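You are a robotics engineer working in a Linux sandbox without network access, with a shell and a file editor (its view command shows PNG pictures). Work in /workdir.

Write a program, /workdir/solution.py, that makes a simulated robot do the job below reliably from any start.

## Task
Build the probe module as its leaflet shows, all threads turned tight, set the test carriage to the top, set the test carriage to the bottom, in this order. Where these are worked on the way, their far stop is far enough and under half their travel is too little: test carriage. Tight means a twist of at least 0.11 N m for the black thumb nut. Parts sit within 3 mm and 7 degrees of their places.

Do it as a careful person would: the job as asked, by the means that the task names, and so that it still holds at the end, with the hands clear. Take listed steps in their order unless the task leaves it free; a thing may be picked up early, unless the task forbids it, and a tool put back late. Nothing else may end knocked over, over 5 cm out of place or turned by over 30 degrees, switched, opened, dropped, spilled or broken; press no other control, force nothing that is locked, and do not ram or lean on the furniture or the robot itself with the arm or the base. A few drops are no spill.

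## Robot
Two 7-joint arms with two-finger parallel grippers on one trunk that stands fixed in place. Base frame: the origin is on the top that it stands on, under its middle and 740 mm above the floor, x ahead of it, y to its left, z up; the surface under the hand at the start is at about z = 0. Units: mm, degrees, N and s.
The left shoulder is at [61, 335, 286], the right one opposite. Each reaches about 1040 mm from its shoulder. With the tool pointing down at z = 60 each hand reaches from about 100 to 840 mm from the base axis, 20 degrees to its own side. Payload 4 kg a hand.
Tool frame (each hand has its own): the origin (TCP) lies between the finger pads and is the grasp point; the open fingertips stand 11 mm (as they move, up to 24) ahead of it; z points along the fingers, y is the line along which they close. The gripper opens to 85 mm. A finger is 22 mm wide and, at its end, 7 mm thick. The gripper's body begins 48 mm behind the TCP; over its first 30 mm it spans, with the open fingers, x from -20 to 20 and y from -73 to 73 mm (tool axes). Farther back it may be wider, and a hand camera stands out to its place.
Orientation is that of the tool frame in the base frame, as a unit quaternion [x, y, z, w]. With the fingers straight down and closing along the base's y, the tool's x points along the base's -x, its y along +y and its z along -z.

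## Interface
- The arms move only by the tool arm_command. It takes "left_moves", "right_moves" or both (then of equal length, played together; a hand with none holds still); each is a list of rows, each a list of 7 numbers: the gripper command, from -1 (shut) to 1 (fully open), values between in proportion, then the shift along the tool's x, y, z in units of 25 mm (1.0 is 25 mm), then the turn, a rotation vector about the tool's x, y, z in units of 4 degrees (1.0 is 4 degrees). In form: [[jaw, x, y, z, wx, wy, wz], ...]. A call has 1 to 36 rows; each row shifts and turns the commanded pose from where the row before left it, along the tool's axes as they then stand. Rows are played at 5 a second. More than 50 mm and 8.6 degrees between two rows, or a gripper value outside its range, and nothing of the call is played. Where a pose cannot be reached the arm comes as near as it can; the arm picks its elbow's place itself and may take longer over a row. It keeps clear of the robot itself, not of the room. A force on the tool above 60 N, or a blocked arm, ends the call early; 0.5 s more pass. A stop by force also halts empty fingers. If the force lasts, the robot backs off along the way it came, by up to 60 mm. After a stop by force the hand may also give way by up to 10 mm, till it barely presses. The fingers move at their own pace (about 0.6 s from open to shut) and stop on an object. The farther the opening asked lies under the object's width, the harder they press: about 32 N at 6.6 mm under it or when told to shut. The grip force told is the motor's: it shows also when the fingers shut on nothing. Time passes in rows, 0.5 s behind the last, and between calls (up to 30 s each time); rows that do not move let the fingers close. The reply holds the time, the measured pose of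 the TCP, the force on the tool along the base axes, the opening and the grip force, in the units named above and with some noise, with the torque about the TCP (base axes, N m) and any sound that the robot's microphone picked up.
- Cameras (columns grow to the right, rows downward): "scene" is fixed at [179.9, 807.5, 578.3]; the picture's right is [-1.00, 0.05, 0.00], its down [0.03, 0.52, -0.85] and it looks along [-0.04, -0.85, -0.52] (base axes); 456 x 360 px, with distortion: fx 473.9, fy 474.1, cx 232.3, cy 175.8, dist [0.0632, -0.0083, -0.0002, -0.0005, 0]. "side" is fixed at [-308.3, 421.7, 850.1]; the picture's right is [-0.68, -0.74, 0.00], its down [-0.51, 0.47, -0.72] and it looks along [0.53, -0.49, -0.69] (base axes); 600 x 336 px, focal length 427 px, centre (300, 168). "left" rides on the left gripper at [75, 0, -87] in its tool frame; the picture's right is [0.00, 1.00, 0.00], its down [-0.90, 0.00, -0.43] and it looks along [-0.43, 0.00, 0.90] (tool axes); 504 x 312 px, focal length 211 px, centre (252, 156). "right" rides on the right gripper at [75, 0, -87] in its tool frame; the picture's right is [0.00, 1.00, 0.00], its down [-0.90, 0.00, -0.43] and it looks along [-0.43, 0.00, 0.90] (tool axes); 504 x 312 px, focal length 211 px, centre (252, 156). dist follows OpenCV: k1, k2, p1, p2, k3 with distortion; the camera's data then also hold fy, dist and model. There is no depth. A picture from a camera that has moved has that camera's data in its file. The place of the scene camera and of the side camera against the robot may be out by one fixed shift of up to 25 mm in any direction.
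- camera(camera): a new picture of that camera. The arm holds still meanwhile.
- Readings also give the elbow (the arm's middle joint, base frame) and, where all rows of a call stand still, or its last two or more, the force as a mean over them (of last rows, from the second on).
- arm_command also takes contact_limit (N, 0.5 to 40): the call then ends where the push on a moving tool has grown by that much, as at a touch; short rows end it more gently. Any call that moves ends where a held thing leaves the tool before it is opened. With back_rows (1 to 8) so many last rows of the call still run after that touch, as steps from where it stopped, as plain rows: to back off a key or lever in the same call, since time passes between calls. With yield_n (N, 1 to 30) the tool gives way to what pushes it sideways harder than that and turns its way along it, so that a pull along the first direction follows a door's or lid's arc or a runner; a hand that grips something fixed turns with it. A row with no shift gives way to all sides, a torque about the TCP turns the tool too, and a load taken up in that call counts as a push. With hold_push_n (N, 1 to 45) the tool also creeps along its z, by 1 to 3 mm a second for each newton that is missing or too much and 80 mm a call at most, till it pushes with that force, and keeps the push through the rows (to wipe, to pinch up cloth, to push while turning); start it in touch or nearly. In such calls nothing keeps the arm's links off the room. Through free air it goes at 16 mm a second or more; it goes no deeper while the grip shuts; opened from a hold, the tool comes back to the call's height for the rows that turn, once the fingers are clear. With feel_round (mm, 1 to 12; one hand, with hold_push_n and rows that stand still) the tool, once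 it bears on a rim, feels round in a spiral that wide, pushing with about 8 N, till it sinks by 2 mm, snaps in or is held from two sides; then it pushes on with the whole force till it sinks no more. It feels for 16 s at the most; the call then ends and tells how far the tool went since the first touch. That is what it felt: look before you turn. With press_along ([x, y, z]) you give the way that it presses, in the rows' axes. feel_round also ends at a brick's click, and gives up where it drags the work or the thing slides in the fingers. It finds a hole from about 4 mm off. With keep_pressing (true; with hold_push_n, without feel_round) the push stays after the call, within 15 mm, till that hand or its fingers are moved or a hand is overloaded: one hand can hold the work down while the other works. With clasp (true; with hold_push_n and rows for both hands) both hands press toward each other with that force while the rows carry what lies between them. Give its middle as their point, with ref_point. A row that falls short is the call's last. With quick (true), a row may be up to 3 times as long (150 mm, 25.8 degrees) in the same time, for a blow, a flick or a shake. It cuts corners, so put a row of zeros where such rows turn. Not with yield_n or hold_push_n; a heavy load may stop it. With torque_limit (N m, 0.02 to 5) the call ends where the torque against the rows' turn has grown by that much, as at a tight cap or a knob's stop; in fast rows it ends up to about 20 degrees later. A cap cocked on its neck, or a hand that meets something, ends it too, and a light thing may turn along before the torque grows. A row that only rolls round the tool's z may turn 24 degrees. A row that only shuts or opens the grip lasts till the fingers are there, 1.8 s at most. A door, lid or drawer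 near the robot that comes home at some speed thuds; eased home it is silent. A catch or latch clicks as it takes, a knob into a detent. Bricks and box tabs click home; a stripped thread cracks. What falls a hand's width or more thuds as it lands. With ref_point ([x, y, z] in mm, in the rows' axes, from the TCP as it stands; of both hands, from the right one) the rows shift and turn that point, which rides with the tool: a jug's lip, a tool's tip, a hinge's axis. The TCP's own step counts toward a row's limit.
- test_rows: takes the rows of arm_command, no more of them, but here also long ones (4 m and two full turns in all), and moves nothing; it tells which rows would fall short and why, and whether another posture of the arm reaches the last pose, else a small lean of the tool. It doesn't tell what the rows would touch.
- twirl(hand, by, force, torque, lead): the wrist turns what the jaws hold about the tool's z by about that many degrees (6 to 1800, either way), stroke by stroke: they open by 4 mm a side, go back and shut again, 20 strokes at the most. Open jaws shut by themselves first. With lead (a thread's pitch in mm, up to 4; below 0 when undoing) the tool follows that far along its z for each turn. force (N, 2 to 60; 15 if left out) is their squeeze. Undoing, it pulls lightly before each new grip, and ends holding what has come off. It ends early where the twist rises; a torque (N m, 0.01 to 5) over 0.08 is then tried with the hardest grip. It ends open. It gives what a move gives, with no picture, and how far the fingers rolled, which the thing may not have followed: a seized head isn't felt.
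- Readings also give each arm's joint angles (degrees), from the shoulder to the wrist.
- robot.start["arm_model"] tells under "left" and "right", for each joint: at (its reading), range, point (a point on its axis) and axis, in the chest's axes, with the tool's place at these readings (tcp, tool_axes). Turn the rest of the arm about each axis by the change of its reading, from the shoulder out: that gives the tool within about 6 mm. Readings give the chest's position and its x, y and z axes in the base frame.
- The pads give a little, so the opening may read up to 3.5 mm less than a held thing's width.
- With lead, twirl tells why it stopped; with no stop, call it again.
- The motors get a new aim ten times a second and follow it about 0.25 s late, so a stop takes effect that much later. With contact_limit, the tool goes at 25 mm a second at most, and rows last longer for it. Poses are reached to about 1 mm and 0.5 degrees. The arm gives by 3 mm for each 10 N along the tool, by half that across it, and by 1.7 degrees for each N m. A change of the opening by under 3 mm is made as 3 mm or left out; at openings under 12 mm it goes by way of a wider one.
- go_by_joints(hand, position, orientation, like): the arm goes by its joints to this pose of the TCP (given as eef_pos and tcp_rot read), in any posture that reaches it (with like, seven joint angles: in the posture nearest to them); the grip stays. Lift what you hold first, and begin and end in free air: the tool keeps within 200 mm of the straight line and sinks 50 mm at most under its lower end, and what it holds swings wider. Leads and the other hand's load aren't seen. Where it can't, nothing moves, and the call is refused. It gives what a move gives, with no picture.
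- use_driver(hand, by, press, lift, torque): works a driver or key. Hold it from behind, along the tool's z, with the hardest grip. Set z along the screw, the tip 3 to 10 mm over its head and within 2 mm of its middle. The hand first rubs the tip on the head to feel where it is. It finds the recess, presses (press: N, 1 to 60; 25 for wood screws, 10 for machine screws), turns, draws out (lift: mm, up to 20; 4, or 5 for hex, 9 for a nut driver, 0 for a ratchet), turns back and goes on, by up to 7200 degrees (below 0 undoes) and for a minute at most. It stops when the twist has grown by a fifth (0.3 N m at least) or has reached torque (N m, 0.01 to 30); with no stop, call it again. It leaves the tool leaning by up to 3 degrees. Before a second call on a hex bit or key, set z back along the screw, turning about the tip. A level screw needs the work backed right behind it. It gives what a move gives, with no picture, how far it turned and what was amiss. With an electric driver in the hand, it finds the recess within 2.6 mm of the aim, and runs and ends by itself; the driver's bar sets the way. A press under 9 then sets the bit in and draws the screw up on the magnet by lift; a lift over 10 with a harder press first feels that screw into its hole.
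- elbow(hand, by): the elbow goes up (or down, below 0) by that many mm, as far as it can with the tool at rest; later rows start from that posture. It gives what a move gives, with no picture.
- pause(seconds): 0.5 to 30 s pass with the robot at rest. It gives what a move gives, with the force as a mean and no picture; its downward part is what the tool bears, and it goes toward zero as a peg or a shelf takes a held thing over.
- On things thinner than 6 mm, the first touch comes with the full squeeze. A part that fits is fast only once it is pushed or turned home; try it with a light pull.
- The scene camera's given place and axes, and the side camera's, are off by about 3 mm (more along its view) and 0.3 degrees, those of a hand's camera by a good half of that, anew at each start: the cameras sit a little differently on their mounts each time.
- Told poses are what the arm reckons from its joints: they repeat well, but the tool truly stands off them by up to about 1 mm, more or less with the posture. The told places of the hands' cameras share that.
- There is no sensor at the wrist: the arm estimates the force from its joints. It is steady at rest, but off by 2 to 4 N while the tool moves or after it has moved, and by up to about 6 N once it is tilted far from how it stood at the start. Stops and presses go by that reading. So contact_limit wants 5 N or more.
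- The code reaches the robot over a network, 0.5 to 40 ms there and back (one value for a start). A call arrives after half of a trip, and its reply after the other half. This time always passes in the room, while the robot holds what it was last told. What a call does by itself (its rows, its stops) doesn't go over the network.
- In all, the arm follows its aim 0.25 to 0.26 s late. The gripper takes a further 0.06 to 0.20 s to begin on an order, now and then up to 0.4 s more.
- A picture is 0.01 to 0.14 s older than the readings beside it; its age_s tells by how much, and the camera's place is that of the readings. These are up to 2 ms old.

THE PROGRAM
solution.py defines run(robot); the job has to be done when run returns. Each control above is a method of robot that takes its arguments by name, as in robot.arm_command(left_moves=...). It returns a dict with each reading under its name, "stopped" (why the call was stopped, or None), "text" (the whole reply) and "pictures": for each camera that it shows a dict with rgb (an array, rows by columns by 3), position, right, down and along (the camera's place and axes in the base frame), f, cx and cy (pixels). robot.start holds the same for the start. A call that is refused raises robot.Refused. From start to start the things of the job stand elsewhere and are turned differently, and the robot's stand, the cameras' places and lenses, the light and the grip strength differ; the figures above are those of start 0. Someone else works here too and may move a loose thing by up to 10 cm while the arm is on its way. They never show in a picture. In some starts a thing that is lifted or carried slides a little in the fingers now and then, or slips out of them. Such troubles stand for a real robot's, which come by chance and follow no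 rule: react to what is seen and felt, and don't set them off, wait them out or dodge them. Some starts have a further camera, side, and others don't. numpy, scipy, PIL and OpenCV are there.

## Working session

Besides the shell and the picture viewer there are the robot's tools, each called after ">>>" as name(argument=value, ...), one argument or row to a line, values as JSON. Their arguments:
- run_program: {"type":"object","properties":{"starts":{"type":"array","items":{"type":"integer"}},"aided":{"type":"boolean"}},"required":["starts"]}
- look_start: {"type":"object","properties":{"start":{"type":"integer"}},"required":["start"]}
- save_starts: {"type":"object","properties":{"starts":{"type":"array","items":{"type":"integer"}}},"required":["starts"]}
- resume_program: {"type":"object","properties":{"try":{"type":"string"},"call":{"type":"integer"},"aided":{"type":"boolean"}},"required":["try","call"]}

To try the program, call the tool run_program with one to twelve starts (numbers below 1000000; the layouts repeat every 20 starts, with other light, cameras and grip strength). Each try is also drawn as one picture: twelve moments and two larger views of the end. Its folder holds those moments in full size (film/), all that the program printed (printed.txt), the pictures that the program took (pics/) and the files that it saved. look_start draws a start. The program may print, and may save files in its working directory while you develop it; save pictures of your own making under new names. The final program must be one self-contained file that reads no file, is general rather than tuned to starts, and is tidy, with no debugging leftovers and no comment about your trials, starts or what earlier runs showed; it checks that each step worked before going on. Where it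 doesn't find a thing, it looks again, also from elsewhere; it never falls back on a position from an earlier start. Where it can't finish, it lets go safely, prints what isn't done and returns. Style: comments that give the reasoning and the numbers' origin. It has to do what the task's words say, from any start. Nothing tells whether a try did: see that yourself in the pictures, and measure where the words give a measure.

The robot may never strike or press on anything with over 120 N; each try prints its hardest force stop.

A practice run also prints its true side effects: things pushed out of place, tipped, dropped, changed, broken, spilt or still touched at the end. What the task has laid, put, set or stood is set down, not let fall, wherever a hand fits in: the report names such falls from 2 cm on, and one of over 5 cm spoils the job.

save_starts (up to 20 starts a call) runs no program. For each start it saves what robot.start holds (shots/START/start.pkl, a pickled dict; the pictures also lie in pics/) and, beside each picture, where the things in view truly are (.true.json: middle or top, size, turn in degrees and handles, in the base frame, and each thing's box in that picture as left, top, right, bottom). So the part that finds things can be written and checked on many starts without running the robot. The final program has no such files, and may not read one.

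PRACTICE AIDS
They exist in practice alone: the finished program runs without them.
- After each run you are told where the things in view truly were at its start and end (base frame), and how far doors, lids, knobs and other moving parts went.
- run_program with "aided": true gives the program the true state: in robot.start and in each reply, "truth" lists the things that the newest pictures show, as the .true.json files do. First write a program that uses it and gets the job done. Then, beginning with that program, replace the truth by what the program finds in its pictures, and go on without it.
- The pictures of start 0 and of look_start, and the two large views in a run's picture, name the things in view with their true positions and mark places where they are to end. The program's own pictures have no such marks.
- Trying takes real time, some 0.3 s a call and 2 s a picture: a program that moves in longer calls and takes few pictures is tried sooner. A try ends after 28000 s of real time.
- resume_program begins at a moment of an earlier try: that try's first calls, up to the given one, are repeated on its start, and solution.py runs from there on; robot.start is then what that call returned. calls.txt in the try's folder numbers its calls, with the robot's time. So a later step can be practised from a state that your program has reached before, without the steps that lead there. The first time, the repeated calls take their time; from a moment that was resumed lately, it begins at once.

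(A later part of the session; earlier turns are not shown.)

```bash
cd /workdir && cat dev/find.py
```

```text
# ----------------------------------------------------------------------------- finding things

# Hue and its leeway in degrees, and the saturation from which it counts; both are taken against the bench's grey.
HUES = {"red": (4, 14, 0.25), "wood": (31, 8, 0.2), "yellow": (36.5, 6, 0.3), "brass": (43.5, 6, 0.3),
        "green": (85, 45, 0.1), "blue": (-138, 25, 0.1), "paper": (27, 35, 0.045)}
# The lightness, against the bench's, at which a grey begins to count, and at which it counts in full.
GREYS = {"black": (0.68, 0.45), "dark": (0.9, 0.55), "steel": (0.3, 0.55), "white": (1.0, 1.15)}


def ramp(value, none, full):
    return np.clip((value - none) / (full - none), 0, 1)


class Cues:
    """A view read for paints and for level edges, leaving out the pixels that show a known thing."""

    def __init__(self, view, things, floor=0.0):
        self.view = view
        rays = view.rays[1::3, 1::3].reshape(-1, 3)
        spots = view.camera.p + rays * (floor + 8 - view.camera.p[2]) / np.minimum(rays[:, 2:], -0.1)
        bare = (rays[:, 2] < -0.1) & in_sight(view.camera.p, spots, view.own + things)
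        self.bare = cv2.resize(bare.reshape(-1, view.size[0] // 3).astype(np.float32), view.size.tolist())
        grey = np.median(view.rgb[self.bare >= self.bare.max() / 2], axis=0)
        r, g, b = cv2.split(cv2.GaussianBlur(view.rgb, (0, 0), 0.8) / grey)
        self.light, warm, leafy = (r + g + b) / 3, r - (g + b) / 2, 0.866 * (g - b)
        self.hue = np.degrees(np.arctan2(leafy, warm))
        self.saturation = np.hypot(warm, leafy) / (self.light + 0.15)
        self.layers = {}

    def likeness(self, cue, where=...):
        """How much each pixel looks like a paint (0 to 1), or like a level edge with that heading (-1 to 1)."""
        light, saturation = self.light[where], self.saturation[where]
        if cue in HUES:
            hue, leeway, least = HUES[cue]
            return ramp(np.abs(wrap(self.hue[where] - hue)), 1.5 * leeway, leeway / 2) * ramp(saturation, 0.6 * least, 1.3 * least)
        if cue in GREYS:
            return ramp(saturation, 0.25, 0.12) * ramp(light, *GREYS[cue])
        if cue == "odd":
            return np.maximum(ramp(saturation, 0.1, 0.2), ramp(np.abs(light - 1), 0.15, 0.3))
        return self.view.level_grain[where] @ np.float32([np.cos(np.radians(2 * cue)), np.sin(np.radians(2 * cue))])

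    @cached_property
    def crisp(self):
        """The share of sharp edges about each pixel of the bare bench, without the rims of the known things."""
        return cv2.blur(np.linalg.norm(self.view.grain, axis=2) ** 3 * cv2.erode(self.bare, np.ones((5, 5))) ** 4, (7, 7))

    def layer(self, cue):
        """The likeness where the bench is bare, and that mask, as one picture."""
        if cue not in self.layers:
            self.layers[cue] = np.dstack([self.likeness(cue) * self.bare, self.bare]).astype(np.float32)
        return self.layers[cue]


def votes(cues, probes, step, size):
    """How well some probes (a point and its cue) are borne out when shifted to each cell of a level grid."""
    total = np.zeros((size[1], size[0], 2), np.float32)
    for picture in cues:
        view = picture.view
        lens = np.array([[view.f, 0, view.centre[0]], [0, view.f, view.centre[1]], [0, 0, 1]]) @ view.camera.R.T
        for point, cue in probes:
            homography = lens @ np.column_stack([step * X, step * Y, point - view.camera.p])
            total += cv2.warpPerspective(picture.layer(cue), homography, size, flags=cv2.WARP_INVERSE_MAP | cv2.INTER_LINEAR)
    return total[..., 0] / (total[..., 1] + 0.4 * len(probes))


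def probes_from_above(shape, pose):
    """The paints that show from above, and two dozen points on the upper level edges with their rough headings."""
    eye = pose.inverse @ (pose.p + 2000 * UP)
    points, ways = shape.outline(eye)
    ways, height = ways @ pose.R.T, (pose @ points)[:, 2] - (pose @ shape.skin)[:, 2].min()
    keep = (shape.hit(eye, points, -0.5).min(1) > 1) & (np.abs(ways[:, 2]) < 0.5) & (height > 0.4 * height.max())
    headings = np.round(np.degrees(np.arctan2(ways[:, 1], ways[:, 0])) / 22.5) % 8 * 22.5
    edges = list(zip(pose @ points[keep], headings[keep]))[::keep.sum() // 24 + 1]
    return [(pose @ point, paint) for point, paint in shape.paints(eye)], edges


def grid_step(shape):
    return 2.5 if shape.radius < 40 else min(shape.radius / 8, 15)


def guesses(cues, shape, rest, yaws, area, count, others):
    """The poses within an area (two corners) at which a shape that rests like this stands out most."""
    step = grid_step(shape)
    size = tuple(int(n) for n in (area[1] - area[0]) / step + 1)
    poses = [Pose([*area[0], 0], turn(UP, yaw)) @ rest for yaw in yaws]
    scores = []
    for pose in poses:
        paints, edges = probes_from_above(shape, pose)
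        score = votes(cues, paints, step, size)
        # Edges are about 3 mm wide in the pictures; a coarser grid would step over them.
        scores.append(np.sqrt(score * np.maximum(votes(cues, edges, step, size), 0)) if step < 3 else score)
    scores = np.array(scores)
    best = scores.max(0)
    best = cv2.GaussianBlur(best, (0, 0), 0.6) - 0.8 * cv2.GaussianBlur(best, (0, 0), 5)
    rows, columns = np.nonzero((best == cv2.dilate(best, np.ones((9, 9)))) & (best > 0.08))
    order = np.argsort(-best[rows, columns])
    peaks = [poses[scores[:, j, i].argmax()].shifted([step * i, step * j, 0]) for j, i in zip(rows[order], columns[order])]
    return [pose for pose in peaks if all(other.distance(pose @ shape.middle) > 0 for other in others)][:count]


def paint_share(thing, cues, others):
    """How far the thing has its own paints, where they show."""
    likeness = defaultdict(list)
    for picture in cues:
        found = thing.shape.paints(thing.pose.inverse @ picture.view.camera.p)
        for paint in {paint for _, paint in found}:
            points = thing.pose @ [point for point, its in found if its == paint]
            columns, rows = picture.view.project(points[picture.view.shows(points, others)]).round().astype(int).T
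            likeness[paint] += picture.likeness(paint, (rows, columns)).tolist()
    return np.mean([np.mean(values) for values in likeness.values() if values] or 0.0)


def crispness(thing, cues, others):
    """How many sharp edges there are about a thing: over 0.25 for a real one, under 0.2 for a shadow."""
    found = []
    for picture in cues:
        points = thing.pose @ thing.shape.skin
        columns, rows = picture.view.project(points[picture.view.shows(points, others)]).round().astype(int).T
        found += picture.crisp[rows, columns].tolist()
    return np.mean(found) if found else 0.0


def exposure(thing, view, others):
    """The share of a thing that a view shows; what it touches does not hide it."""
    points = thing.pose @ thing.shape.skin
    return view.shows(points + 2 * unit(view.camera.p - points), others).mean()


def framed(thing, view):
    """The share of a thing that lies within a picture's borders."""
    return view.inside(view.project(thing.pose @ thing.shape.skin)).mean()


def shows_plainly(view, thing, others):
    """Whether a view would leave no doubt about a thing: it is near, hardly hidden, and not seen edge-on."""
    pixels = cv2.contourArea(cv2.convexHull(view.project(thing.pose @ thing.shape.skin).astype(np.float32)))
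    return np.linalg.norm(view.camera.p - thing.middle) < 290 and pixels > 150 and exposure(thing, view, others) > 0.7


def appraise(thing, cues, others, search, swing):
    """Fits a thing to the six pictures that show it best, and scores (up to 1) how well edges and paints bear it out."""
    shown = np.array([exposure(thing, picture.view, others) for picture in cues])
    worth = shown / [np.linalg.norm(picture.view.camera.p - thing.middle) for picture in cues]
    cues = [cues[i] for i in np.argsort(-worth)[:6] if shown[i]]
    views = [picture.view.suited_to(thing) for picture in cues]
    spread = [4, 4, *thing.leeway, 5 if swing else 0.01]
    thing.pose = refine(thing, views, others, spread, search=search, swing=swing)
    if search > 10:
        thing.pose = refine(thing, views, others, spread, search=search / 3, swing=swing / 3)
    outline = match(thing, views, others)[0] * evenness(thing, views, others)
    return outline * (0.3 + 0.7 * paint_share(thing, cues, others)) * ramp(shown.max(), -0.2, 0.5)


def evidence(part, views, others):
    """How much some views speak for a part's lying this way round. What would be hidden counts neither for it nor against."""
    total = 0.0
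    for view in views:
        if part.kind is WHEEL:
            # Its top has 18 slots. They make the lightness ripple by 4 % or more, if seen squarely and from nearby.
            points, line = part.pose @ ring(8.2, 11.5, 0.4)[0], view.camera.p - part.top
            if angle(part.pose.z, line) < 65 and view.shows(points, others).all():
                light = sample(view.rgb, view.project(points)[None], cv2.INTER_CUBIC)[0].sum(1)
                ripple = 2 * np.abs(np.fft.rfft(light / light.sum())[17:20]).max()
                DBG.ripples.append((round(float(ripple),3),round(angle(part.pose.z, line)),round(np.linalg.norm(line))))  #dbg
                total += 1 if ripple > 0.025 else -float(angle(part.pose.z, line) < 45 and np.linalg.norm(line) < 200)
        else:
            edges = view.outline(Thing(MOTOR_IN_DETAIL, part.pose) if part.kind is MOTOR else part, others)
            # An edge that is not there agrees by up to 0.15 by chance.
            total += (view.agreement(edges, np.zeros((1, 3))) - 0.15).sum() if len(edges.points) else 0
    return total


def turn_if_reversed(part, cues, others, margin=1.0):
    """Some parts look much the same end for end. Turns one round if the pictures bear that out better by a margin."""
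    if part.kind not in (BUSH, MOTOR, WHEEL, NUT):
        return
    rival = Part(part.kind, part.pose @ Pose(2 * part.shape.centre[0], turn(X, 180)))
    rival.views = part.views
    if not part.lying:
        rival.pose = rival.pose.shifted((part.foot - rival.foot) * UP)
    appraise(rival, cues, others, 1.6, 0)
    views = [picture.view for picture in cues]
    DBG.ripples=[]; note('  ends',round(evidence(part, views, others)),round(evidence(rival, views, others)),DBG.ripples)  #dbg
    if evidence(rival, views, others) > margin * max(evidence(part, views, others), -0.1):
        part.pose = rival.pose


def tumbles(kind, step):
    """Turns about `step` degrees apart that cover the ways in which a dropped part may come to rest."""
    for tilt in np.arange(0, {COVER: 30, SPRING: 90, TUBE: 90}.get(kind, 180) + step / 2, step):
        for heading in np.linspace(0, 360, round(360 * abs(np.sin(np.radians(tilt))) / step) or 1, endpoint=False):
            for spin in np.arange(0, min(kind.period, 180) or 1, step):
                yield turn(UP, heading) @ turn(Y, tilt) @ turn(UP, spin)


def wild_guesses(cues, kind, spot, others, count):
    """The poses, at any height and any angle, at which a part that has fallen onto a spot stands out most."""
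    body, step = kind.shape.solids[0], max(2.5, kind.shape.radius / 15)
    span = np.arange(-90, 91, step)
    centres = lattice(span, span, np.arange(step / 2, STUD_TOP + 35, step)) + spot * [1, 1, 0]
    # It rests on something, and it has its paint wherever it is seen from.
    room = np.min([thing.distance(centres) for thing in others if thing.distance(spot) < 250], 0)
    centres = centres[(room > 0) & (np.minimum(room, centres[:, 2]) < kind.shape.radius + 5)]
    paint, seen, grains = np.zeros(len(centres)), np.full(len(centres), 0.3), []
    for picture in cues:
        view = picture.view.suited_to(Thing(kind.shape, Pose(spot)))
        scale = view.f / np.linalg.norm(spot - view.camera.p)
        likeness = cv2.GaussianBlur(picture.likeness(body.paint), (0, 0), 3 * scale)
        shown = view.shows(centres, others)
        paint[shown] += likeness[tuple(view.project(centres[shown]).round().astype(int).T[::-1])]
        seen += shown
        # Edges that known things account for are left out, and the others widened to the grid's step.
        novel = np.ones(view.rgb.shape[:2], np.float32)
        for thing in others:
            for pixel in view.outline(thing, [other for other in others if other is not thing]).pixels:
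                cv2.circle(novel, pixel.round().astype(int).tolist(), 2, 0.3, -1)
        grains.append((view, cv2.GaussianBlur(view.grain * novel[..., None], (0, 0), step * scale / 2)))
    paint = paint / seen * (seen > 2)
    merit = paint / paint.max() - np.linalg.norm((centres - spot)[:, :2], axis=1) / 200
    keep = np.argsort(-merit)[:25000 if body.paint in ("steel", "white") else 2500]
    found = []
    for R in tumbles(kind, max(10, np.degrees(2.5 * step / kind.shape.radius))):
        pose, score = Pose(centres[keep[0]] - R @ body.centre, R), 0
        for view, grain in grains:
            edges = view.outline(Thing(kind.shape, pose))
            if len(edges.points):
                edges = Edges(*(column[::len(column) // 30 + 1] for column in edges))
                score = score + view.agreement(edges, centres[keep] - centres[keep[0]], grain).mean(1)
        score = score * (0.3 + 0.7 * paint[keep])
        found.append((score.max(), Pose(centres[keep[score.argmax()]] - R @ body.centre, R)))
    return [pose for _, pose in sorted(found, key=lambda pair: -pair[0])[:count]]


def mirage(part, other, cues):
    """Whether a part may be another at the wrong depth, as a nut passes for a tube, or a lying spring for a standing one."""
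    def apart(a, b):
        return max(np.linalg.norm(picture.view.project(a) - picture.view.project(b)) for picture in cues)

    if other.traced and other.lying:
        return apart(part.middle, other.middle) < 8
    return other.score > part.score and apart(part.top, other.top) < 4 and not part.overlaps(other)


def square(middle, half):
    return np.asarray(middle)[:2] + [[-half], [half]]


def support(point, things, height=30.0):
    """The height of what a part would stand on under a point; low down, that is the holder or the column's foot."""
    above, below = np.array([*point[:2], height]), np.array([[*point[:2], 0.0]])
    share = min(thing.shape.hit(thing.pose.inverse @ above, thing.pose.inverse @ below).min() for thing in things)
    return height * max(0.0, 1 - share)


# Scores: a hint is worth a closer look; a part that is seen plainly from nearby scores more than SURE.
HINT, LIKELY, SURE = 0.17, 0.32, 0.42
REACHED = np.array([[-30.0, -480.0], [680.0, 480.0]])    # the part of the bench that the hands reach


class Bench:
    """What is known to be on the bench."""

    def __init__(self, robot_things):
        self.fixed = list(robot_things)
        self.stand = self.carriage = None
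        self.seated = []
        self.sightings = []

    def find_stand(self, views):
        """Finds the test stand and the leaflets; tells whether the stand was found."""
        def best(shape, yaws, area, others):
            cues = [Cues(view, others) for view in views]
            found = [Thing(shape, pose) for pose in guesses(cues, shape, Pose(), yaws, area, 3, others)]
            found = [(appraise(thing, cues, others, 30, 12), thing) for thing in found]
            note('big',[(round(float(s),2),t.pose.p.round().tolist(),round(t.pose.yaw,1)) for s,t in found])  #dbg
            found = [(score, thing) for score, thing in found if all(other.distance(thing.middle) > 20 for other in others if other.shape is shape)]
            score, thing = max(found, key=lambda pair: pair[0], default=(0, None))
            return thing if score > LIKELY else None

        stand = best(STAND, np.arange(0, 360.0, 15), REACHED, self.fixed)
        if stand:
            self.stand = Pose(stand.pose.p * [1, 1, 0], turn(UP, stand.pose.yaw))
            self.carriage = Thing(CARRIAGE, self.stand)
            self.fixed += [Thing(COLUMN, self.stand), Thing(WALLS, self.stand)]
            # Leaflets face the robot, and stand partly out of its reach.
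            while leaflet := best(LEAFLET, np.arange(-45, 46.0, 15), REACHED * [1.1, 1.55], self.steady):
                self.fixed.append(leaflet)
        return bool(stand)

    @property
    def steady(self):
        return self.fixed + [self.carriage] + self.seated

    @property
    def raised(self):
        return self.carriage.pose.p[2]

    def move_carriage(self, pose):
        change, self.carriage.pose = pose @ self.carriage.pose.inverse, pose
        for part in self.seated:
            part.pose = change @ part.pose

    def follow_carriage(self, views):
        """The carriage runs so lightly that it may be lifted unawares. Takes its height from views that clearly show another."""
        before = self.carriage.pose

        def fit_about(height, leeway):
            shifts = lattice([-1.5, 0, 1.5], [-1.5, 0, 1.5], leeway)
            self.move_carriage(Pose([*before.p[:2], height], before.R))
            scores = match(self.carriage, views, self.fixed + self.seated, shifts)
            return scores.max(), height + shifts[scores.argmax(), 2]

        # At its true height it scores about 0.6, or 0.4 if half hidden; no other height does 0.3 better by chance.
        held = fit_about(before.p[2], [-2, 0, 2])[0]
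        score, height = max(fit_about(height, np.arange(-4, 5, 2)) for height in np.arange(4, TRAVEL, 10)) if held < 0.4 else (0, 0)
        shifted = score > max(0.35, held + 0.3)
        DBG.follow=(held,score,height)  #dbg
        if shifted: note('FOLLOW',round(held,2),round(score,2),height,true('carriage'))  #dbg
        self.move_carriage(Pose([*before.p[:2], height], before.R) if shifted else before)
        return shifted

    def by_carriage(self, part):
        """Whether a part is so near the carriage's track that raising the carriage gives a hand more room."""
        return not part.aloft and CARRIAGE.distance(self.stand.inverse @ part.middle) < 90

    def seated_at(self, kind, x):
        return next((part for part in self.seated if part.kind is kind and abs((self.stand.inverse @ part.pose.p)[0] - x) < 10), None)

    def seat(self, part, x):
        """Takes note that a part is on its way home at x; it is given the pose that it has there."""
        yaw = part.pose.yaw - self.stand.yaw
        yaw -= wrap(yaw, min(part.kind.period, 180) or 1)
        part.pose, part.views = self.carriage.pose @ Pose([x, 0, part.kind.seat], turn(UP, yaw)), []
        self.seated.append(part)

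    def wanted(self, kind):
        """How many of a kind are yet to be built in."""
        return sum(step[0] is kind for step in STEPS) - sum(part.kind is kind for part in self.seated) + (kind is HOLDER)

    @property
    def loose(self):
        """The sightings that are believed, best first: none where a better one is, and spare ones only where likely."""
        chosen, ranked = [], sorted(self.sightings, key=lambda part: -part.score - part.traced)
        for spare in (False, True):
            for part in ranked:
                needed = part.kind is STRANGER or sum(other.kind is part.kind for other in chosen) < self.wanted(part.kind)
                if (needed or spare and part.score > LIKELY) and not any(map(part.overlaps, chosen)):
                    chosen.append(part)
        return chosen

    def things(self, *but):
        return [thing for thing in self.steady + self.loose if thing not in but]

    def best(self, kind):
        return next((part for part in self.loose if part.kind is kind), None)

    def update(self, views, area, sought=None):
        """Reads some views for what stands within an area, in place of what was thought to stand where they show."""
        self.follow_carriage(views)
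        others, before = self.steady, self.loose

        def in_view(part):
            screens = others + [other for other in before if not other.overlaps(part)]
            within = (area[0] < part.middle[:2]).all() and (part.middle[:2] < area[1]).all()
            return within and any(framed(part, view) > 0.9 and exposure(part, view, screens) > 0.45 for view in views)

        stale = [part for part in self.sightings if in_view(part) and not part.traced]
        self.sightings = [part for part in self.sightings if part not in stale]
        # The large things go first, since they hide the small ones; what is left unexplained after that is somebody else's.
        for kinds in ([HOLDER, COVER], [BUSH, PLUNGER, SPRING, BOARD, MOTOR, WHEEL, NUT, TUBE], [STRANGER]):
            cues = [Cues(view, others) for view in views]
            for kind in [kind for kind in kinds if self.wanted(kind) or kind is STRANGER]:
                self.weigh([Part(kind, part.pose, part.score) for part in stale if part.kind is kind], cues, others)
                for tipped in (0, *kind.rests):
                    likely = sum(part.kind is kind and part.score > LIKELY for part in self.sightings)
                    if not tipped or kind is sought or likely < self.wanted(kind):
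                        self.weigh(self.proposals(kind, tipped, cues, area, others), cues, others)
            others = others + [part for part in self.loose if part.kind in kinds and part.score > LIKELY]

    def trace(self, kind, views, spot):
        """Reads views from several sides of a part that seems to lie at a spot, and settles how it does."""
        self.update(views, square(spot, 120), kind)
        part = self.best(kind)
        if part and part.lying and part.score > LIKELY and np.linalg.norm(part.middle - spot) < 30:
            part.traced = True
            turn_if_reversed(part, [Cues(view, self.steady) for view in views], self.things(part))

    def find_fallen(self, kind, views, spot):
        """Reads views from several sides for a part that has fallen onto a spot. It may even have dropped into its seat."""
        before = [part for part in self.loose if part.score > LIKELY]
        self.update(views, square(spot, 200), kind)
        known = [part for part in self.sightings if part.score > LIKELY
                 and any(other.kind is part.kind and other.overlaps(part) for other in before)]
        others = self.steady + known
        level = [part.pose for part in self.sightings if part.kind is kind and part not in others and part.score > LIKELY]
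        seats = [x for its, x in STEPS if its is kind and not self.seated_at(kind, x)]
        cues, found = [Cues(view, self.steady) for view in views], []
        poses = [self.carriage.pose @ Pose([x, 0, z]) for x in seats for z in np.linspace(kind.seat, kind.mouth, 4)]
        for pose in level + poses + wild_guesses(cues, kind, spot, others, 24):
            part = Part(kind, pose, traced=True)
            part.views = views
            part.pose = refine(part, [view.suited_to(part) for view in views], others, [3, 3, 3, 6, 6, 6], search=2.4)
            # It neither hangs in the air nor lies in the bench, and is not one of the parts that were there before.
            gap = min(part.foot, clearance(kind.shape, [part.pose], others)[0])
            if part.foot > -3 and gap < 4 and not any(part.overlaps(other) for other in known if other.shape.radius < 40):
                part.score = appraise(part, cues, others, 1.6, 0.1)
                found.append(part)
        part = max(found, key=lambda part: part.score, default=None)
        note('FOUND',*([kind.name,(self.stand.inverse@part.middle).round(1),round(part.pose.tilt),round(part.pose.yaw),round(part.score,2),'foot',round(part.foot,1),'level',len(level),'next',max([round(q.score,2) for q in found if angle(q.pose.z,part.pose.z)>25 or not q.overlaps(part)]+[0]),part.middle.round(1),true(kind.name,part.middle)] if part else ['nothing']))  #dbg
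        if not part or part.score < 0.28:
            return
        turn_if_reversed(part, cues, others)
        self.sightings = [other for other in self.sightings if other in others or not other.overlaps(part)]
        local = self.carriage.pose.inverse @ part.pose
        for x in seats:
            square_on = local.tilt < 7 and abs(wrap(local.yaw, min(kind.period, 180) or 1)) < 7
            if square_on and np.hypot(local.p[0] - x, local.p[1]) < 2.5 and kind.seat - 3 < local.p[2] < kind.mouth + 2:
                return self.seat(part, x)
        # What rests on the bench in one of the usual ways is known better by that than by its own fit.
        tipped = min((0, *kind.rests), key=lambda tipped: abs(tipped - part.pose.tilt))
        rest = Pose(R=turn(UP, bearing(part.pose.z) if part.lying else part.pose.yaw)) @ resting(kind, tipped)
        rest = rest.shifted((part.middle - rest @ part.shape.middle) * [1, 1, 0])
        if cdist(rest @ part.shape.skin, part.pose @ part.shape.skin).min(1).max() < 4 and not part.in_holder:
            part.pose, part.views = rest, []
        part.score = max(part.score, SURE)
        self.sightings.append(part)

    def confirm(self, part, views):
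        """Fits a part to close views; tells whether it is still there in the last, and no other kind fits better."""
        cues, others = [Cues(view, self.steady) for view in part.views + views], self.things(part)
        score = appraise(part, cues, others, 5 if part.traced else 3, 3 if part.lying or part.kind.period else 0)
        if score > 0.25 and (part.traced or part.pose.tilt > 20):
            # From straight above, the wrong way round may fit a sixth better than the right one.
            turn_if_reversed(part, cues, others, 1.25)
        foot = Pose([*part.middle[:2], part.foot])
        rivals = [appraise(Part(kind, foot), cues, others, 5, 0) for kind in (BUSH, PLUNGER, SPRING, WHEEL, TUBE, NUT)
                  if kind is not part.kind and self.wanted(kind) and not part.traced]
        note('  near',round(score,2),np.round(rivals,2),match(part, views[-1:], others),part.middle.round(1),round(part.pose.tilt,1),round(part.pose.yaw,1),true(part.kind.name,part.middle))  #dbg
        still_there = match(part, [views[-1].suited_to(part)], others)[0] >= score * exposure(part, views[-1], others) / 2
        return still_there and (score > 0.25 if part.traced else score * self.credit(part) > max([LIKELY, *rivals]))

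    def credit(self, part):
        """Next door has look-alikes, which score up to 0.45; what is seen there has to do better than they."""
        return 0.65 if (self.stand.inverse @ part.middle)[1] > NEXT_DOOR else 1.0

    def proposals(self, kind, tipped, cues, area, others):
        if kind is BOARD and not tipped:
            # On edge it shows too little to be searched for, and stands only in its holder.
            return [Part(kind, holder.pose) for holder in others if holder.shape is HOLDER.shape]
        yaws = np.arange(0, 360 if tipped % 180 else kind.period or 1, 15.0)
        count = (40 if kind is STRANGER else 8) if len(cues) > 2 else (8 if kind is STRANGER else 3)
        poses = guesses(cues, kind.shape, resting(kind, tipped), yaws, area, count, others)
        # One of our parts can only have been stood next door, and at most 100 mm in.
        border = np.inf if kind is STRANGER else NEXT_DOOR + 100 * (not tipped)
        return [Part(kind, pose.shifted(support(pose @ kind.shape.middle, others) * UP))
                for pose in poses if (self.stand.inverse @ pose.p)[1] < border]

    def weigh(self, parts, cues, others):
        """Keeps those of these parts, newly proposed or seen before, that the pictures bear out."""
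        for part in parts:
            plain = any(shows_plainly(picture.view, part, others) for picture in cues)
            if part.kind is STRANGER:
                # It just loses to any part that may be in its place.
                part.score = SURE if plain else HINT
                keep = paint_share(part, cues, others) > 0.65 and crispness(part, cues, others) > 0.22
            else:
                before = part.pose
                score = appraise(part, cues, others, 2 * grid_step(part.shape), 12 if part.lying or part.kind.period else 0)
                score *= self.credit(part) * max(framed(part, picture.view) for picture in cues)
                # What was sure is given up only for good reason: it is also what the hands keep clear of.
                keep = score > 0.25 or not plain if part.score > SURE else score > (SURE if plain else HINT)
                # Lying, a round part is much like any small block; upside down, much like itself.
                score *= 0.8 if part.lying else 0.93 if part.pose.tilt > 90 else 1
                if max(score,part.score)>.25 and len(cues)<3: note('     seen',part.kind.name,part.middle.round(1),round(part.pose.tilt),round(part.pose.yaw),round(score,2),round(part.score,2),plain)  #dbg
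                # A poor view does not overrule a good one.
                if not plain and score < 0.75 * part.score:
                    part.pose = before
                part.score = max(score, (0.92 if score > HINT else 0.75) * part.score)
            if any(mirage(part, other, cues) for other in self.sightings):
                continue
            rivals = [other for other in self.sightings if other.kind is part.kind and other.overlaps(part)]
            if keep and all(part.score > other.score and not other.traced for other in rivals):
                self.sightings = [other for other in self.sightings if other not in rivals] + [part]
```

```bash
cd /workdir && cat dev/arm.py
```

```text
# ----------------------------------------------------------------------------- the arms

GIVE = 0.3    # mm that the arm gives for each newton along the tool


class Trouble(Exception):
    """A step did not go as planned."""


class Dropped(Trouble):
    """A part is not where the hand had it or left it; it has fallen from its last known pose."""

    def __init__(self, part):
        super().__init__(f"the {part.kind.name} fell")
        self.part = part


class Refused(Trouble):
    """The robot would not do as it was asked, and has not moved."""


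class Blocked(Trouble):
    """No way was found to do something, and nothing has been moved."""


class Lost(Trouble):
    """A part is nowhere to be seen, so trying again is no use."""


class Link:
    """The robot and its latest readings."""

    def __init__(self, robot):
        self.robot, self.start, self.readings = robot, robot.start, robot.start

    def call(self, control, **arguments):
        try:
            self.readings = getattr(self.robot, control)(**arguments)
        except self.robot.Refused as refusal:
            raise Refused(f"{control} was refused: {refusal}") from None
        return self.readings["stopped"]


class Arm:
    """One arm with its hand and camera."""

    FAST = (45, 8)    # mm and degrees a row, just under the controller's limit

    def __init__(self, link, name):
        self.link, self.name = link, name
        start = link.start
        self.chain = Chain(start["arm_model"][name], np.array(start["chest position"], float))
        self.side = np.sign(self.chain.shoulder[1])
        self.asked = 85.0    # the opening last asked for
        self.part = self.grip = None    # what the hand holds, and its pose in the tool frame
        self.busy = False    # whether it is out over the bench
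        self.balked = []    # the postures that it failed to get to
        self.aim = self.pose    # the pose last commanded, which rows count from
        picture = start["pictures"][name]
        self.nominal = self.pose.inverse @ self.told(picture)
        self.mount = camera_mount([picture], self.nominal)

    def reading(self, what):
        return np.array(self.link.readings[f"{self.name}_{what}"], float)

    @property
    def pose(self):
        return Pose(self.reading("eef_pos"), Rotation.from_quat(self.reading("tcp_rot")).as_matrix())

    @property
    def joints(self):
        return self.reading("joint angles")

    @property
    def force(self):
        return self.reading("wrist_force")

    @property
    def opening(self):
        return float(self.reading("gripper_width"))

    @property
    def hand(self):
        return gripper(int(np.clip(round(self.opening), 0, 85)))

    @staticmethod
    def told(picture):
        axes = np.array([picture["right"], picture["down"], picture["along"]]).T
        return Pose(picture["position"], Rotation.from_matrix(axes).as_matrix())

    @property
    def load(self):
        """What the hand holds, in the tool frame."""
        return self.part and Thing(self.part.shape, self.grip)

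    def look(self):
        picture = self.link.robot.camera(camera=self.name)["pictures"][self.name]
        tool = self.told(picture) @ self.nominal.inverse
        view = View(picture, tool @ self.mount, [Thing(self.hand, tool)])
        view.tool = tool
        return view

    def play(self, poses, rest=1, **options):
        """One row to each pose, then rows that stand still, so that the readings after them are settled."""
        jaw, rows = self.asked / 42.5 - 1, []
        for pose in poses:
            step = self.aim.inverse @ pose
            twist = Rotation.from_matrix(step.R).as_rotvec(degrees=True)
            rows.append([jaw, *(step.p / 25).round(6).tolist(), *(twist / 4).round(6).tolist()])
            self.aim = pose
        rows += [[jaw, 0, 0, 0, 0, 0, 0]] * rest
        for first in range(0, len(rows), 36):
            stopped = self.call("arm_command", **{f"{self.name}_moves": rows[first:first + 36]}, **options)
            if stopped:
                return stopped
        return None

    def call(self, control, **arguments):
        before = self.pose
        stopped = self.link.call(control, **arguments)
        if stopped:
            self.aim = self.pose
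        if self.part and ("left the tool" in (stopped or "") or self.opening < width(self.part.kind, self.grip) - 5):
            # A call ends where the load leaves the hand; if this one did not, it had left before.
            part, self.part, self.aim = self.part, None, self.pose
            part.pose = (self.pose if stopped else before) @ self.grip
            raise Dropped(part)
        return stopped

    def slide(self, *stations, pace=FAST):
        """Goes straight from station to station through free air."""
        for _ in range(2):
            poses = [self.aim]
            for station in stations:
                poses += poses[-1].way_to(station, *pace)
            stopped = self.play(poses[1:])
            if stopped:
                raise Trouble(f"the {self.name} arm was stopped: {stopped}")
            if np.linalg.norm(self.pose.p - self.aim.p) < 2:
                return
            # After a push, the pose that rows count from is not exactly known; in free air it is the measured one.
            note('   resync',(self.pose.p-self.aim.p).round(1))  #dbg
            self.aim, stations = self.pose, stations[-1:]
        if np.linalg.norm(self.pose.p - stations[-1].p) > 5:
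            raise Trouble(f"the {self.name} arm fell short")

    def feel_to(self, *legs, limit=8):
        """Goes along legs (a pose, and mm a row to there) till it touches something; tells whether it did."""
        poses = [self.aim]
        for station, step in legs:
            poses += poses[-1].way_to(station, step, 8)
        return bool(self.play(poses[1:], contact_limit=limit))

    def press(self, force, rows=5, **options):
        """Pushes straight down with this force."""
        if self.pose.tilt < 178:
            options["press_along"] = (-UP @ self.aim.R).tolist()
        self.play([], rest=rows, hold_push_n=force, **options)
        self.aim = self.pose.shifted(-GIVE * max(self.force[2], 0) * UP)

    def ease(self):
        """Takes all strain off, so that the hand does not spring when it opens: it is told to be where it is."""
        before = self.pose, self.force  #dbg
        self.go(self.pose, self.joints)
        self.play([])
        note('  ease',(self.pose.p-before[0].p).round(1),before[1],self.force)  #dbg

    def go(self, pose, posture):
        stopped = self.call("go_by_joints", hand=self.name, position=pose.p.tolist(),
                            orientation=Rotation.from_matrix(pose.R).as_quat().tolist(), like=posture.tolist())
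        if stopped:
            raise Trouble(f"the {self.name} arm was stopped: {stopped}")
        self.aim = pose

    def swing(self, goal):
        """Goes to a posture by the joints; a long way in pieces, since the tool may not leave the straight line by much.

        The last joint does not shift the tool, but it does swing a load.
        """
        pieces = np.abs(goal - self.joints) / ([70] * 6 + [90 if self.part else np.inf])
        postures = np.linspace(self.joints, goal, int(pieces.max()) + 2)[1:]
        for posture, p, R in zip(postures, *self.chain.forward(postures)[:2]):
            self.go(Pose(p, R), posture)

    def set_opening(self, opening):
        self.asked = float(opening)
        return self.play([], rest=2)

    def limbs(self, postures):
        """Balls of about LIMB mm along the upper arm, the forearm and the wrist, for each posture."""
        tcp, tool, points, _ = self.chain.forward(postures)
        corners = [points[:, 1], points[:, 3], points[:, 5], tcp - 190 * tool[:, :, 2]]
        shares = [np.linspace(0.4, 1, 6), np.linspace(0.15, 1, 7), np.linspace(0.25, 1, 4)]
        return np.concatenate([a[:, None] + t[:, None] * (b - a)[:, None] for a, b, t in zip(corners, corners[1:], shares)], 1)

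    def as_things(self):
        """The arm as it stands, for the other one to keep clear of."""
        balls = self.limbs(self.joints)[0]
        limbs = Shape([rod(50, z - 45, z + 45, at=(x, y)) for x, y, z in balls], 100)
        return [Thing(limbs, Pose()), Thing(self.hand, self.pose)]


# ----------------------------------------------------------------------------- planning moves

# The radii of the balls along an arm; it is thickest at the elbow and at the wrist.
LIMB = np.array([50, 50, 50, 50, 56, 64, 56, 48, 46, 46, 46, 46, 50, 44, 40, 40, 40])
SPARE = 15.0    # the gap that is kept on the way from place to place
ROOM = 8.0    # and at the places where such a way begins or ends
LOOSE_TOP = 52.0    # loose things are up to 61 mm high and may have been moved anywhere; with SPARE, the hand passes over them all
PARKED = np.array([0.0, -10, 0, 65, 0, 105, 140])    # high up before the shoulder, clear of the other arm's work
SWIVELS = np.arange(-75.0, 76, 15)    # of the elbow about the line from shoulder to wrist; 0 is elbow up


def limb_gaps(arm, postures, things):
    balls = arm.limbs(postures)
    gap = balls[..., 2].copy()
    for thing in things:
        if thing.shape.radius > 40:
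            gap = np.minimum(gap, thing.distance(balls))
    return (gap - LIMB).min(1)


def reach(arm, routes, things):
    """For each route (a list of tool poses), the posture to begin it in, and a cost in seconds; inf where there is none.

    Rows are played with the least motion of the joints, so that is how each route is followed, from every swivel.
    """
    p = np.repeat([[pose.p for pose in route] for route in routes], len(SWIVELS), 0)
    R = np.repeat([[pose.R for pose in route] for route in routes], len(SWIVELS), 0)
    first, error = arm.chain.postures(p[:, 0], R[:, 0], np.tile(SWIVELS, len(routes)))

    def strain_in(q, error):
        slack = np.minimum(q - arm.chain.range[:, 0], arm.chain.range[:, 1] - q).min(1)
        gap = limb_gaps(arm, q, things)
        good = (error < 2) & (slack > 4) & (q[:, 3] > 20) & (gap > 8)
        return np.where(good, 0.4 * np.maximum(15 - slack, 0) + 0.15 * np.maximum(30 - gap, 0), np.inf)

    q, strain = first.copy(), strain_in(first, error)
    for leg in range(1, p.shape[1]):
        steps = int(np.linalg.norm(p[:, leg] - p[:, leg - 1], axis=1).max() / 40) + 1
        for share in np.arange(1, steps + 1) / steps:
            if (on := np.isfinite(strain)).any():
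                q[on], error = arm.chain.settle(q[on], p[on, leg - 1] + share * (p[on, leg] - p[on, leg - 1]), R[on, leg])
                strain[on] = np.maximum(strain[on], strain_in(q[on], error))
    cost = strain + np.tile(np.abs(SWIVELS), len(routes)) / 30 + np.abs(first - arm.joints).max(1) / 40
    for posture in arm.balked:
        cost += 15 * (np.abs(first - posture).max(1) < 20)
    best = np.arange(len(routes)) * len(SWIVELS) + cost.reshape(len(routes), -1).argmin(1)
    return first[best], cost[best]


def hand_gaps(shape, poses, things, load=None, floor=0.0):
    """The gap between the hand (and a `load` in its frame) and the floor or the nearest thing, at each tool pose."""
    gap = np.minimum(clearance(shape, poses, things), [(pose @ shape.skin)[:, 2].min() - floor for pose in poses])
    if load:
        gap = np.minimum(gap, hand_gaps(load.shape, [pose @ load.pose for pose in poses], things, floor=floor))
    return gap


def gaps(arm, postures, things):
    """The gap between the arm, with its hand and load, and the nearest thing, in each posture."""
    tools = [Pose(p, R) for p, R in zip(*arm.chain.forward(postures)[:2])]
    return np.minimum(hand_gaps(arm.hand, tools, things, arm.load, LOOSE_TOP), limb_gaps(arm, postures, things))


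def way_is_clear(arm, a, b, things):
    """Whether the arm passes from one posture to another, all joints moving evenly, with SPARE mm to spare."""
    postures = np.linspace(a, b, int(np.abs(b - a).max() / 3) + 3)
    gap, height = gaps(arm, postures, things), arm.chain.forward(postures)[0][:, 2]
    # An end that is nearer than that to something is left or reached without coming nearer still.
    steps = 0.5 * np.arange(len(gap))
    wanted = np.minimum(SPARE, np.minimum(gap[0] + steps, gap[-1] + steps[::-1]) - 1)
    return bool((gap >= wanted).all() and height.min() > min(height[0], height[-1]) - 40)


def travel(arm, goal, things):
    """Takes the arm to a posture: directly, or else by the shortest clear way through postures scattered above the line."""
    start = arm.joints
    if not way_is_clear(arm, start, goal, things):
        random = np.random.default_rng(len(arm.balked))
        seeds = start + np.clip(random.uniform(-0.5, 1.5, (60, 1)), 0, 1) * (goal - start)
        tcp, tool = arm.chain.forward(seeds)[:2]
        shifts = random.uniform([-150, -150, 40], [100, 150, 280], (60, 3)) * random.uniform(0.3, 1, (60, 1))
        spares, _ = arm.chain.settle(seeds, tcp + shifts, tool, rounds=8)
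        spares = np.vstack([spares, PARKED, [*PARKED[:6], start[6]], [*PARKED[:6], goal[6]]])
        spares = np.clip(spares, arm.chain.range[:, 0] + 4, arm.chain.range[:, 1] - 4)
        nodes = np.vstack([start, goal, spares[gaps(arm, spares, things) > SPARE]])
        # A stop on the way takes as long as 25 degrees of swing.
        lengths = cdist(nodes, nodes, "chebyshev") + 0.2 * cdist(nodes, nodes) + 25
        lengths[0, 1] = lengths[1, 0] = np.inf
        clear = lru_cache(None)(lambda i, j: way_is_clear(arm, nodes[i], nodes[j], things))
        while True:
            before = dijkstra(lengths, indices=1, return_predecessors=True)[1]
            if before[0] < 0:
                raise Trouble(f"there is no clear way for the {arm.name} arm")
            way = [0]
            while way[-1] != 1:
                way.append(before[way[-1]])
            blocked = next(((i, j) for i, j in zip(way, way[1:]) if not clear(i, j)), None)
            if not blocked:
                break
            lengths[blocked] = lengths[blocked[::-1]] = np.inf
        for i in way[1:-1]:
            arm.swing(nodes[i])
    arm.swing(goal)



# A way of doing something: its cost in seconds, the tool poses that it passes, and the opening of the fingers meanwhile.
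Option = namedtuple("Option", "cost route opening")
Plan = namedtuple("Plan", "cost route opening arm posture")
TIGHT = 0.8    # the least gap that the hand may be planned to pass with


def along(route):
    return route[:1] + [pose for a, b in zip(route, route[1:]) for pose in a.way_to(b, 15, 10)]


def cheapest(options, arms, things, further=None):
    """The cheapest option that one of the arms can follow with its hand clear, or None; `further` tells further costs."""
    best, worthwhile = None, np.inf
    options = sorted(options, key=lambda option: option.cost)
    for first in range(0, len(options), 48):
        batch = []
        for opening in {option.opening for option in options[first:first + 48]}:
            alike = [option for option in options[first:first + 48] if option.opening == opening and option.cost < worthwhile]
            if alike:
                batch += compress(alike, hand_gaps(gripper(opening), [option.route[-1] for option in alike], things) > TIGHT)
        plans = []
        for arm in arms if batch else ():
            postures, costs = reach(arm, [option.route for option in batch], things)
            plans += [(option, Plan(option.cost + cost + 3 * (not arm.busy), option.route, option.opening, arm, posture))
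                      for option, posture, cost in zip(batch, postures, costs) if np.isfinite(cost)]
        for option, plan in sorted(plans, key=lambda pair: pair[1].cost):
            if best and plan.cost >= best.cost or option.cost >= worthwhile:
                continue
            hand, poses = gripper(plan.opening), along(plan.route)
            gap = clearance(hand, poses, things)
            if gap.min() > TIGHT and gap[0] > ROOM and hand_gaps(hand, poses, []).min() > TIGHT:
                cost = plan.cost + np.interp(gap.min(), [0, 3, 7], [12, 3, 0]) + (further(plan.arm, plan) if further else 0)
                if cost < (best.cost if best else np.inf):
                    # A dearer option is not likely to save more than half of what this one costs in getting there.
                    best, worthwhile = plan._replace(cost=cost), (option.cost + cost) / 2
    return best
```

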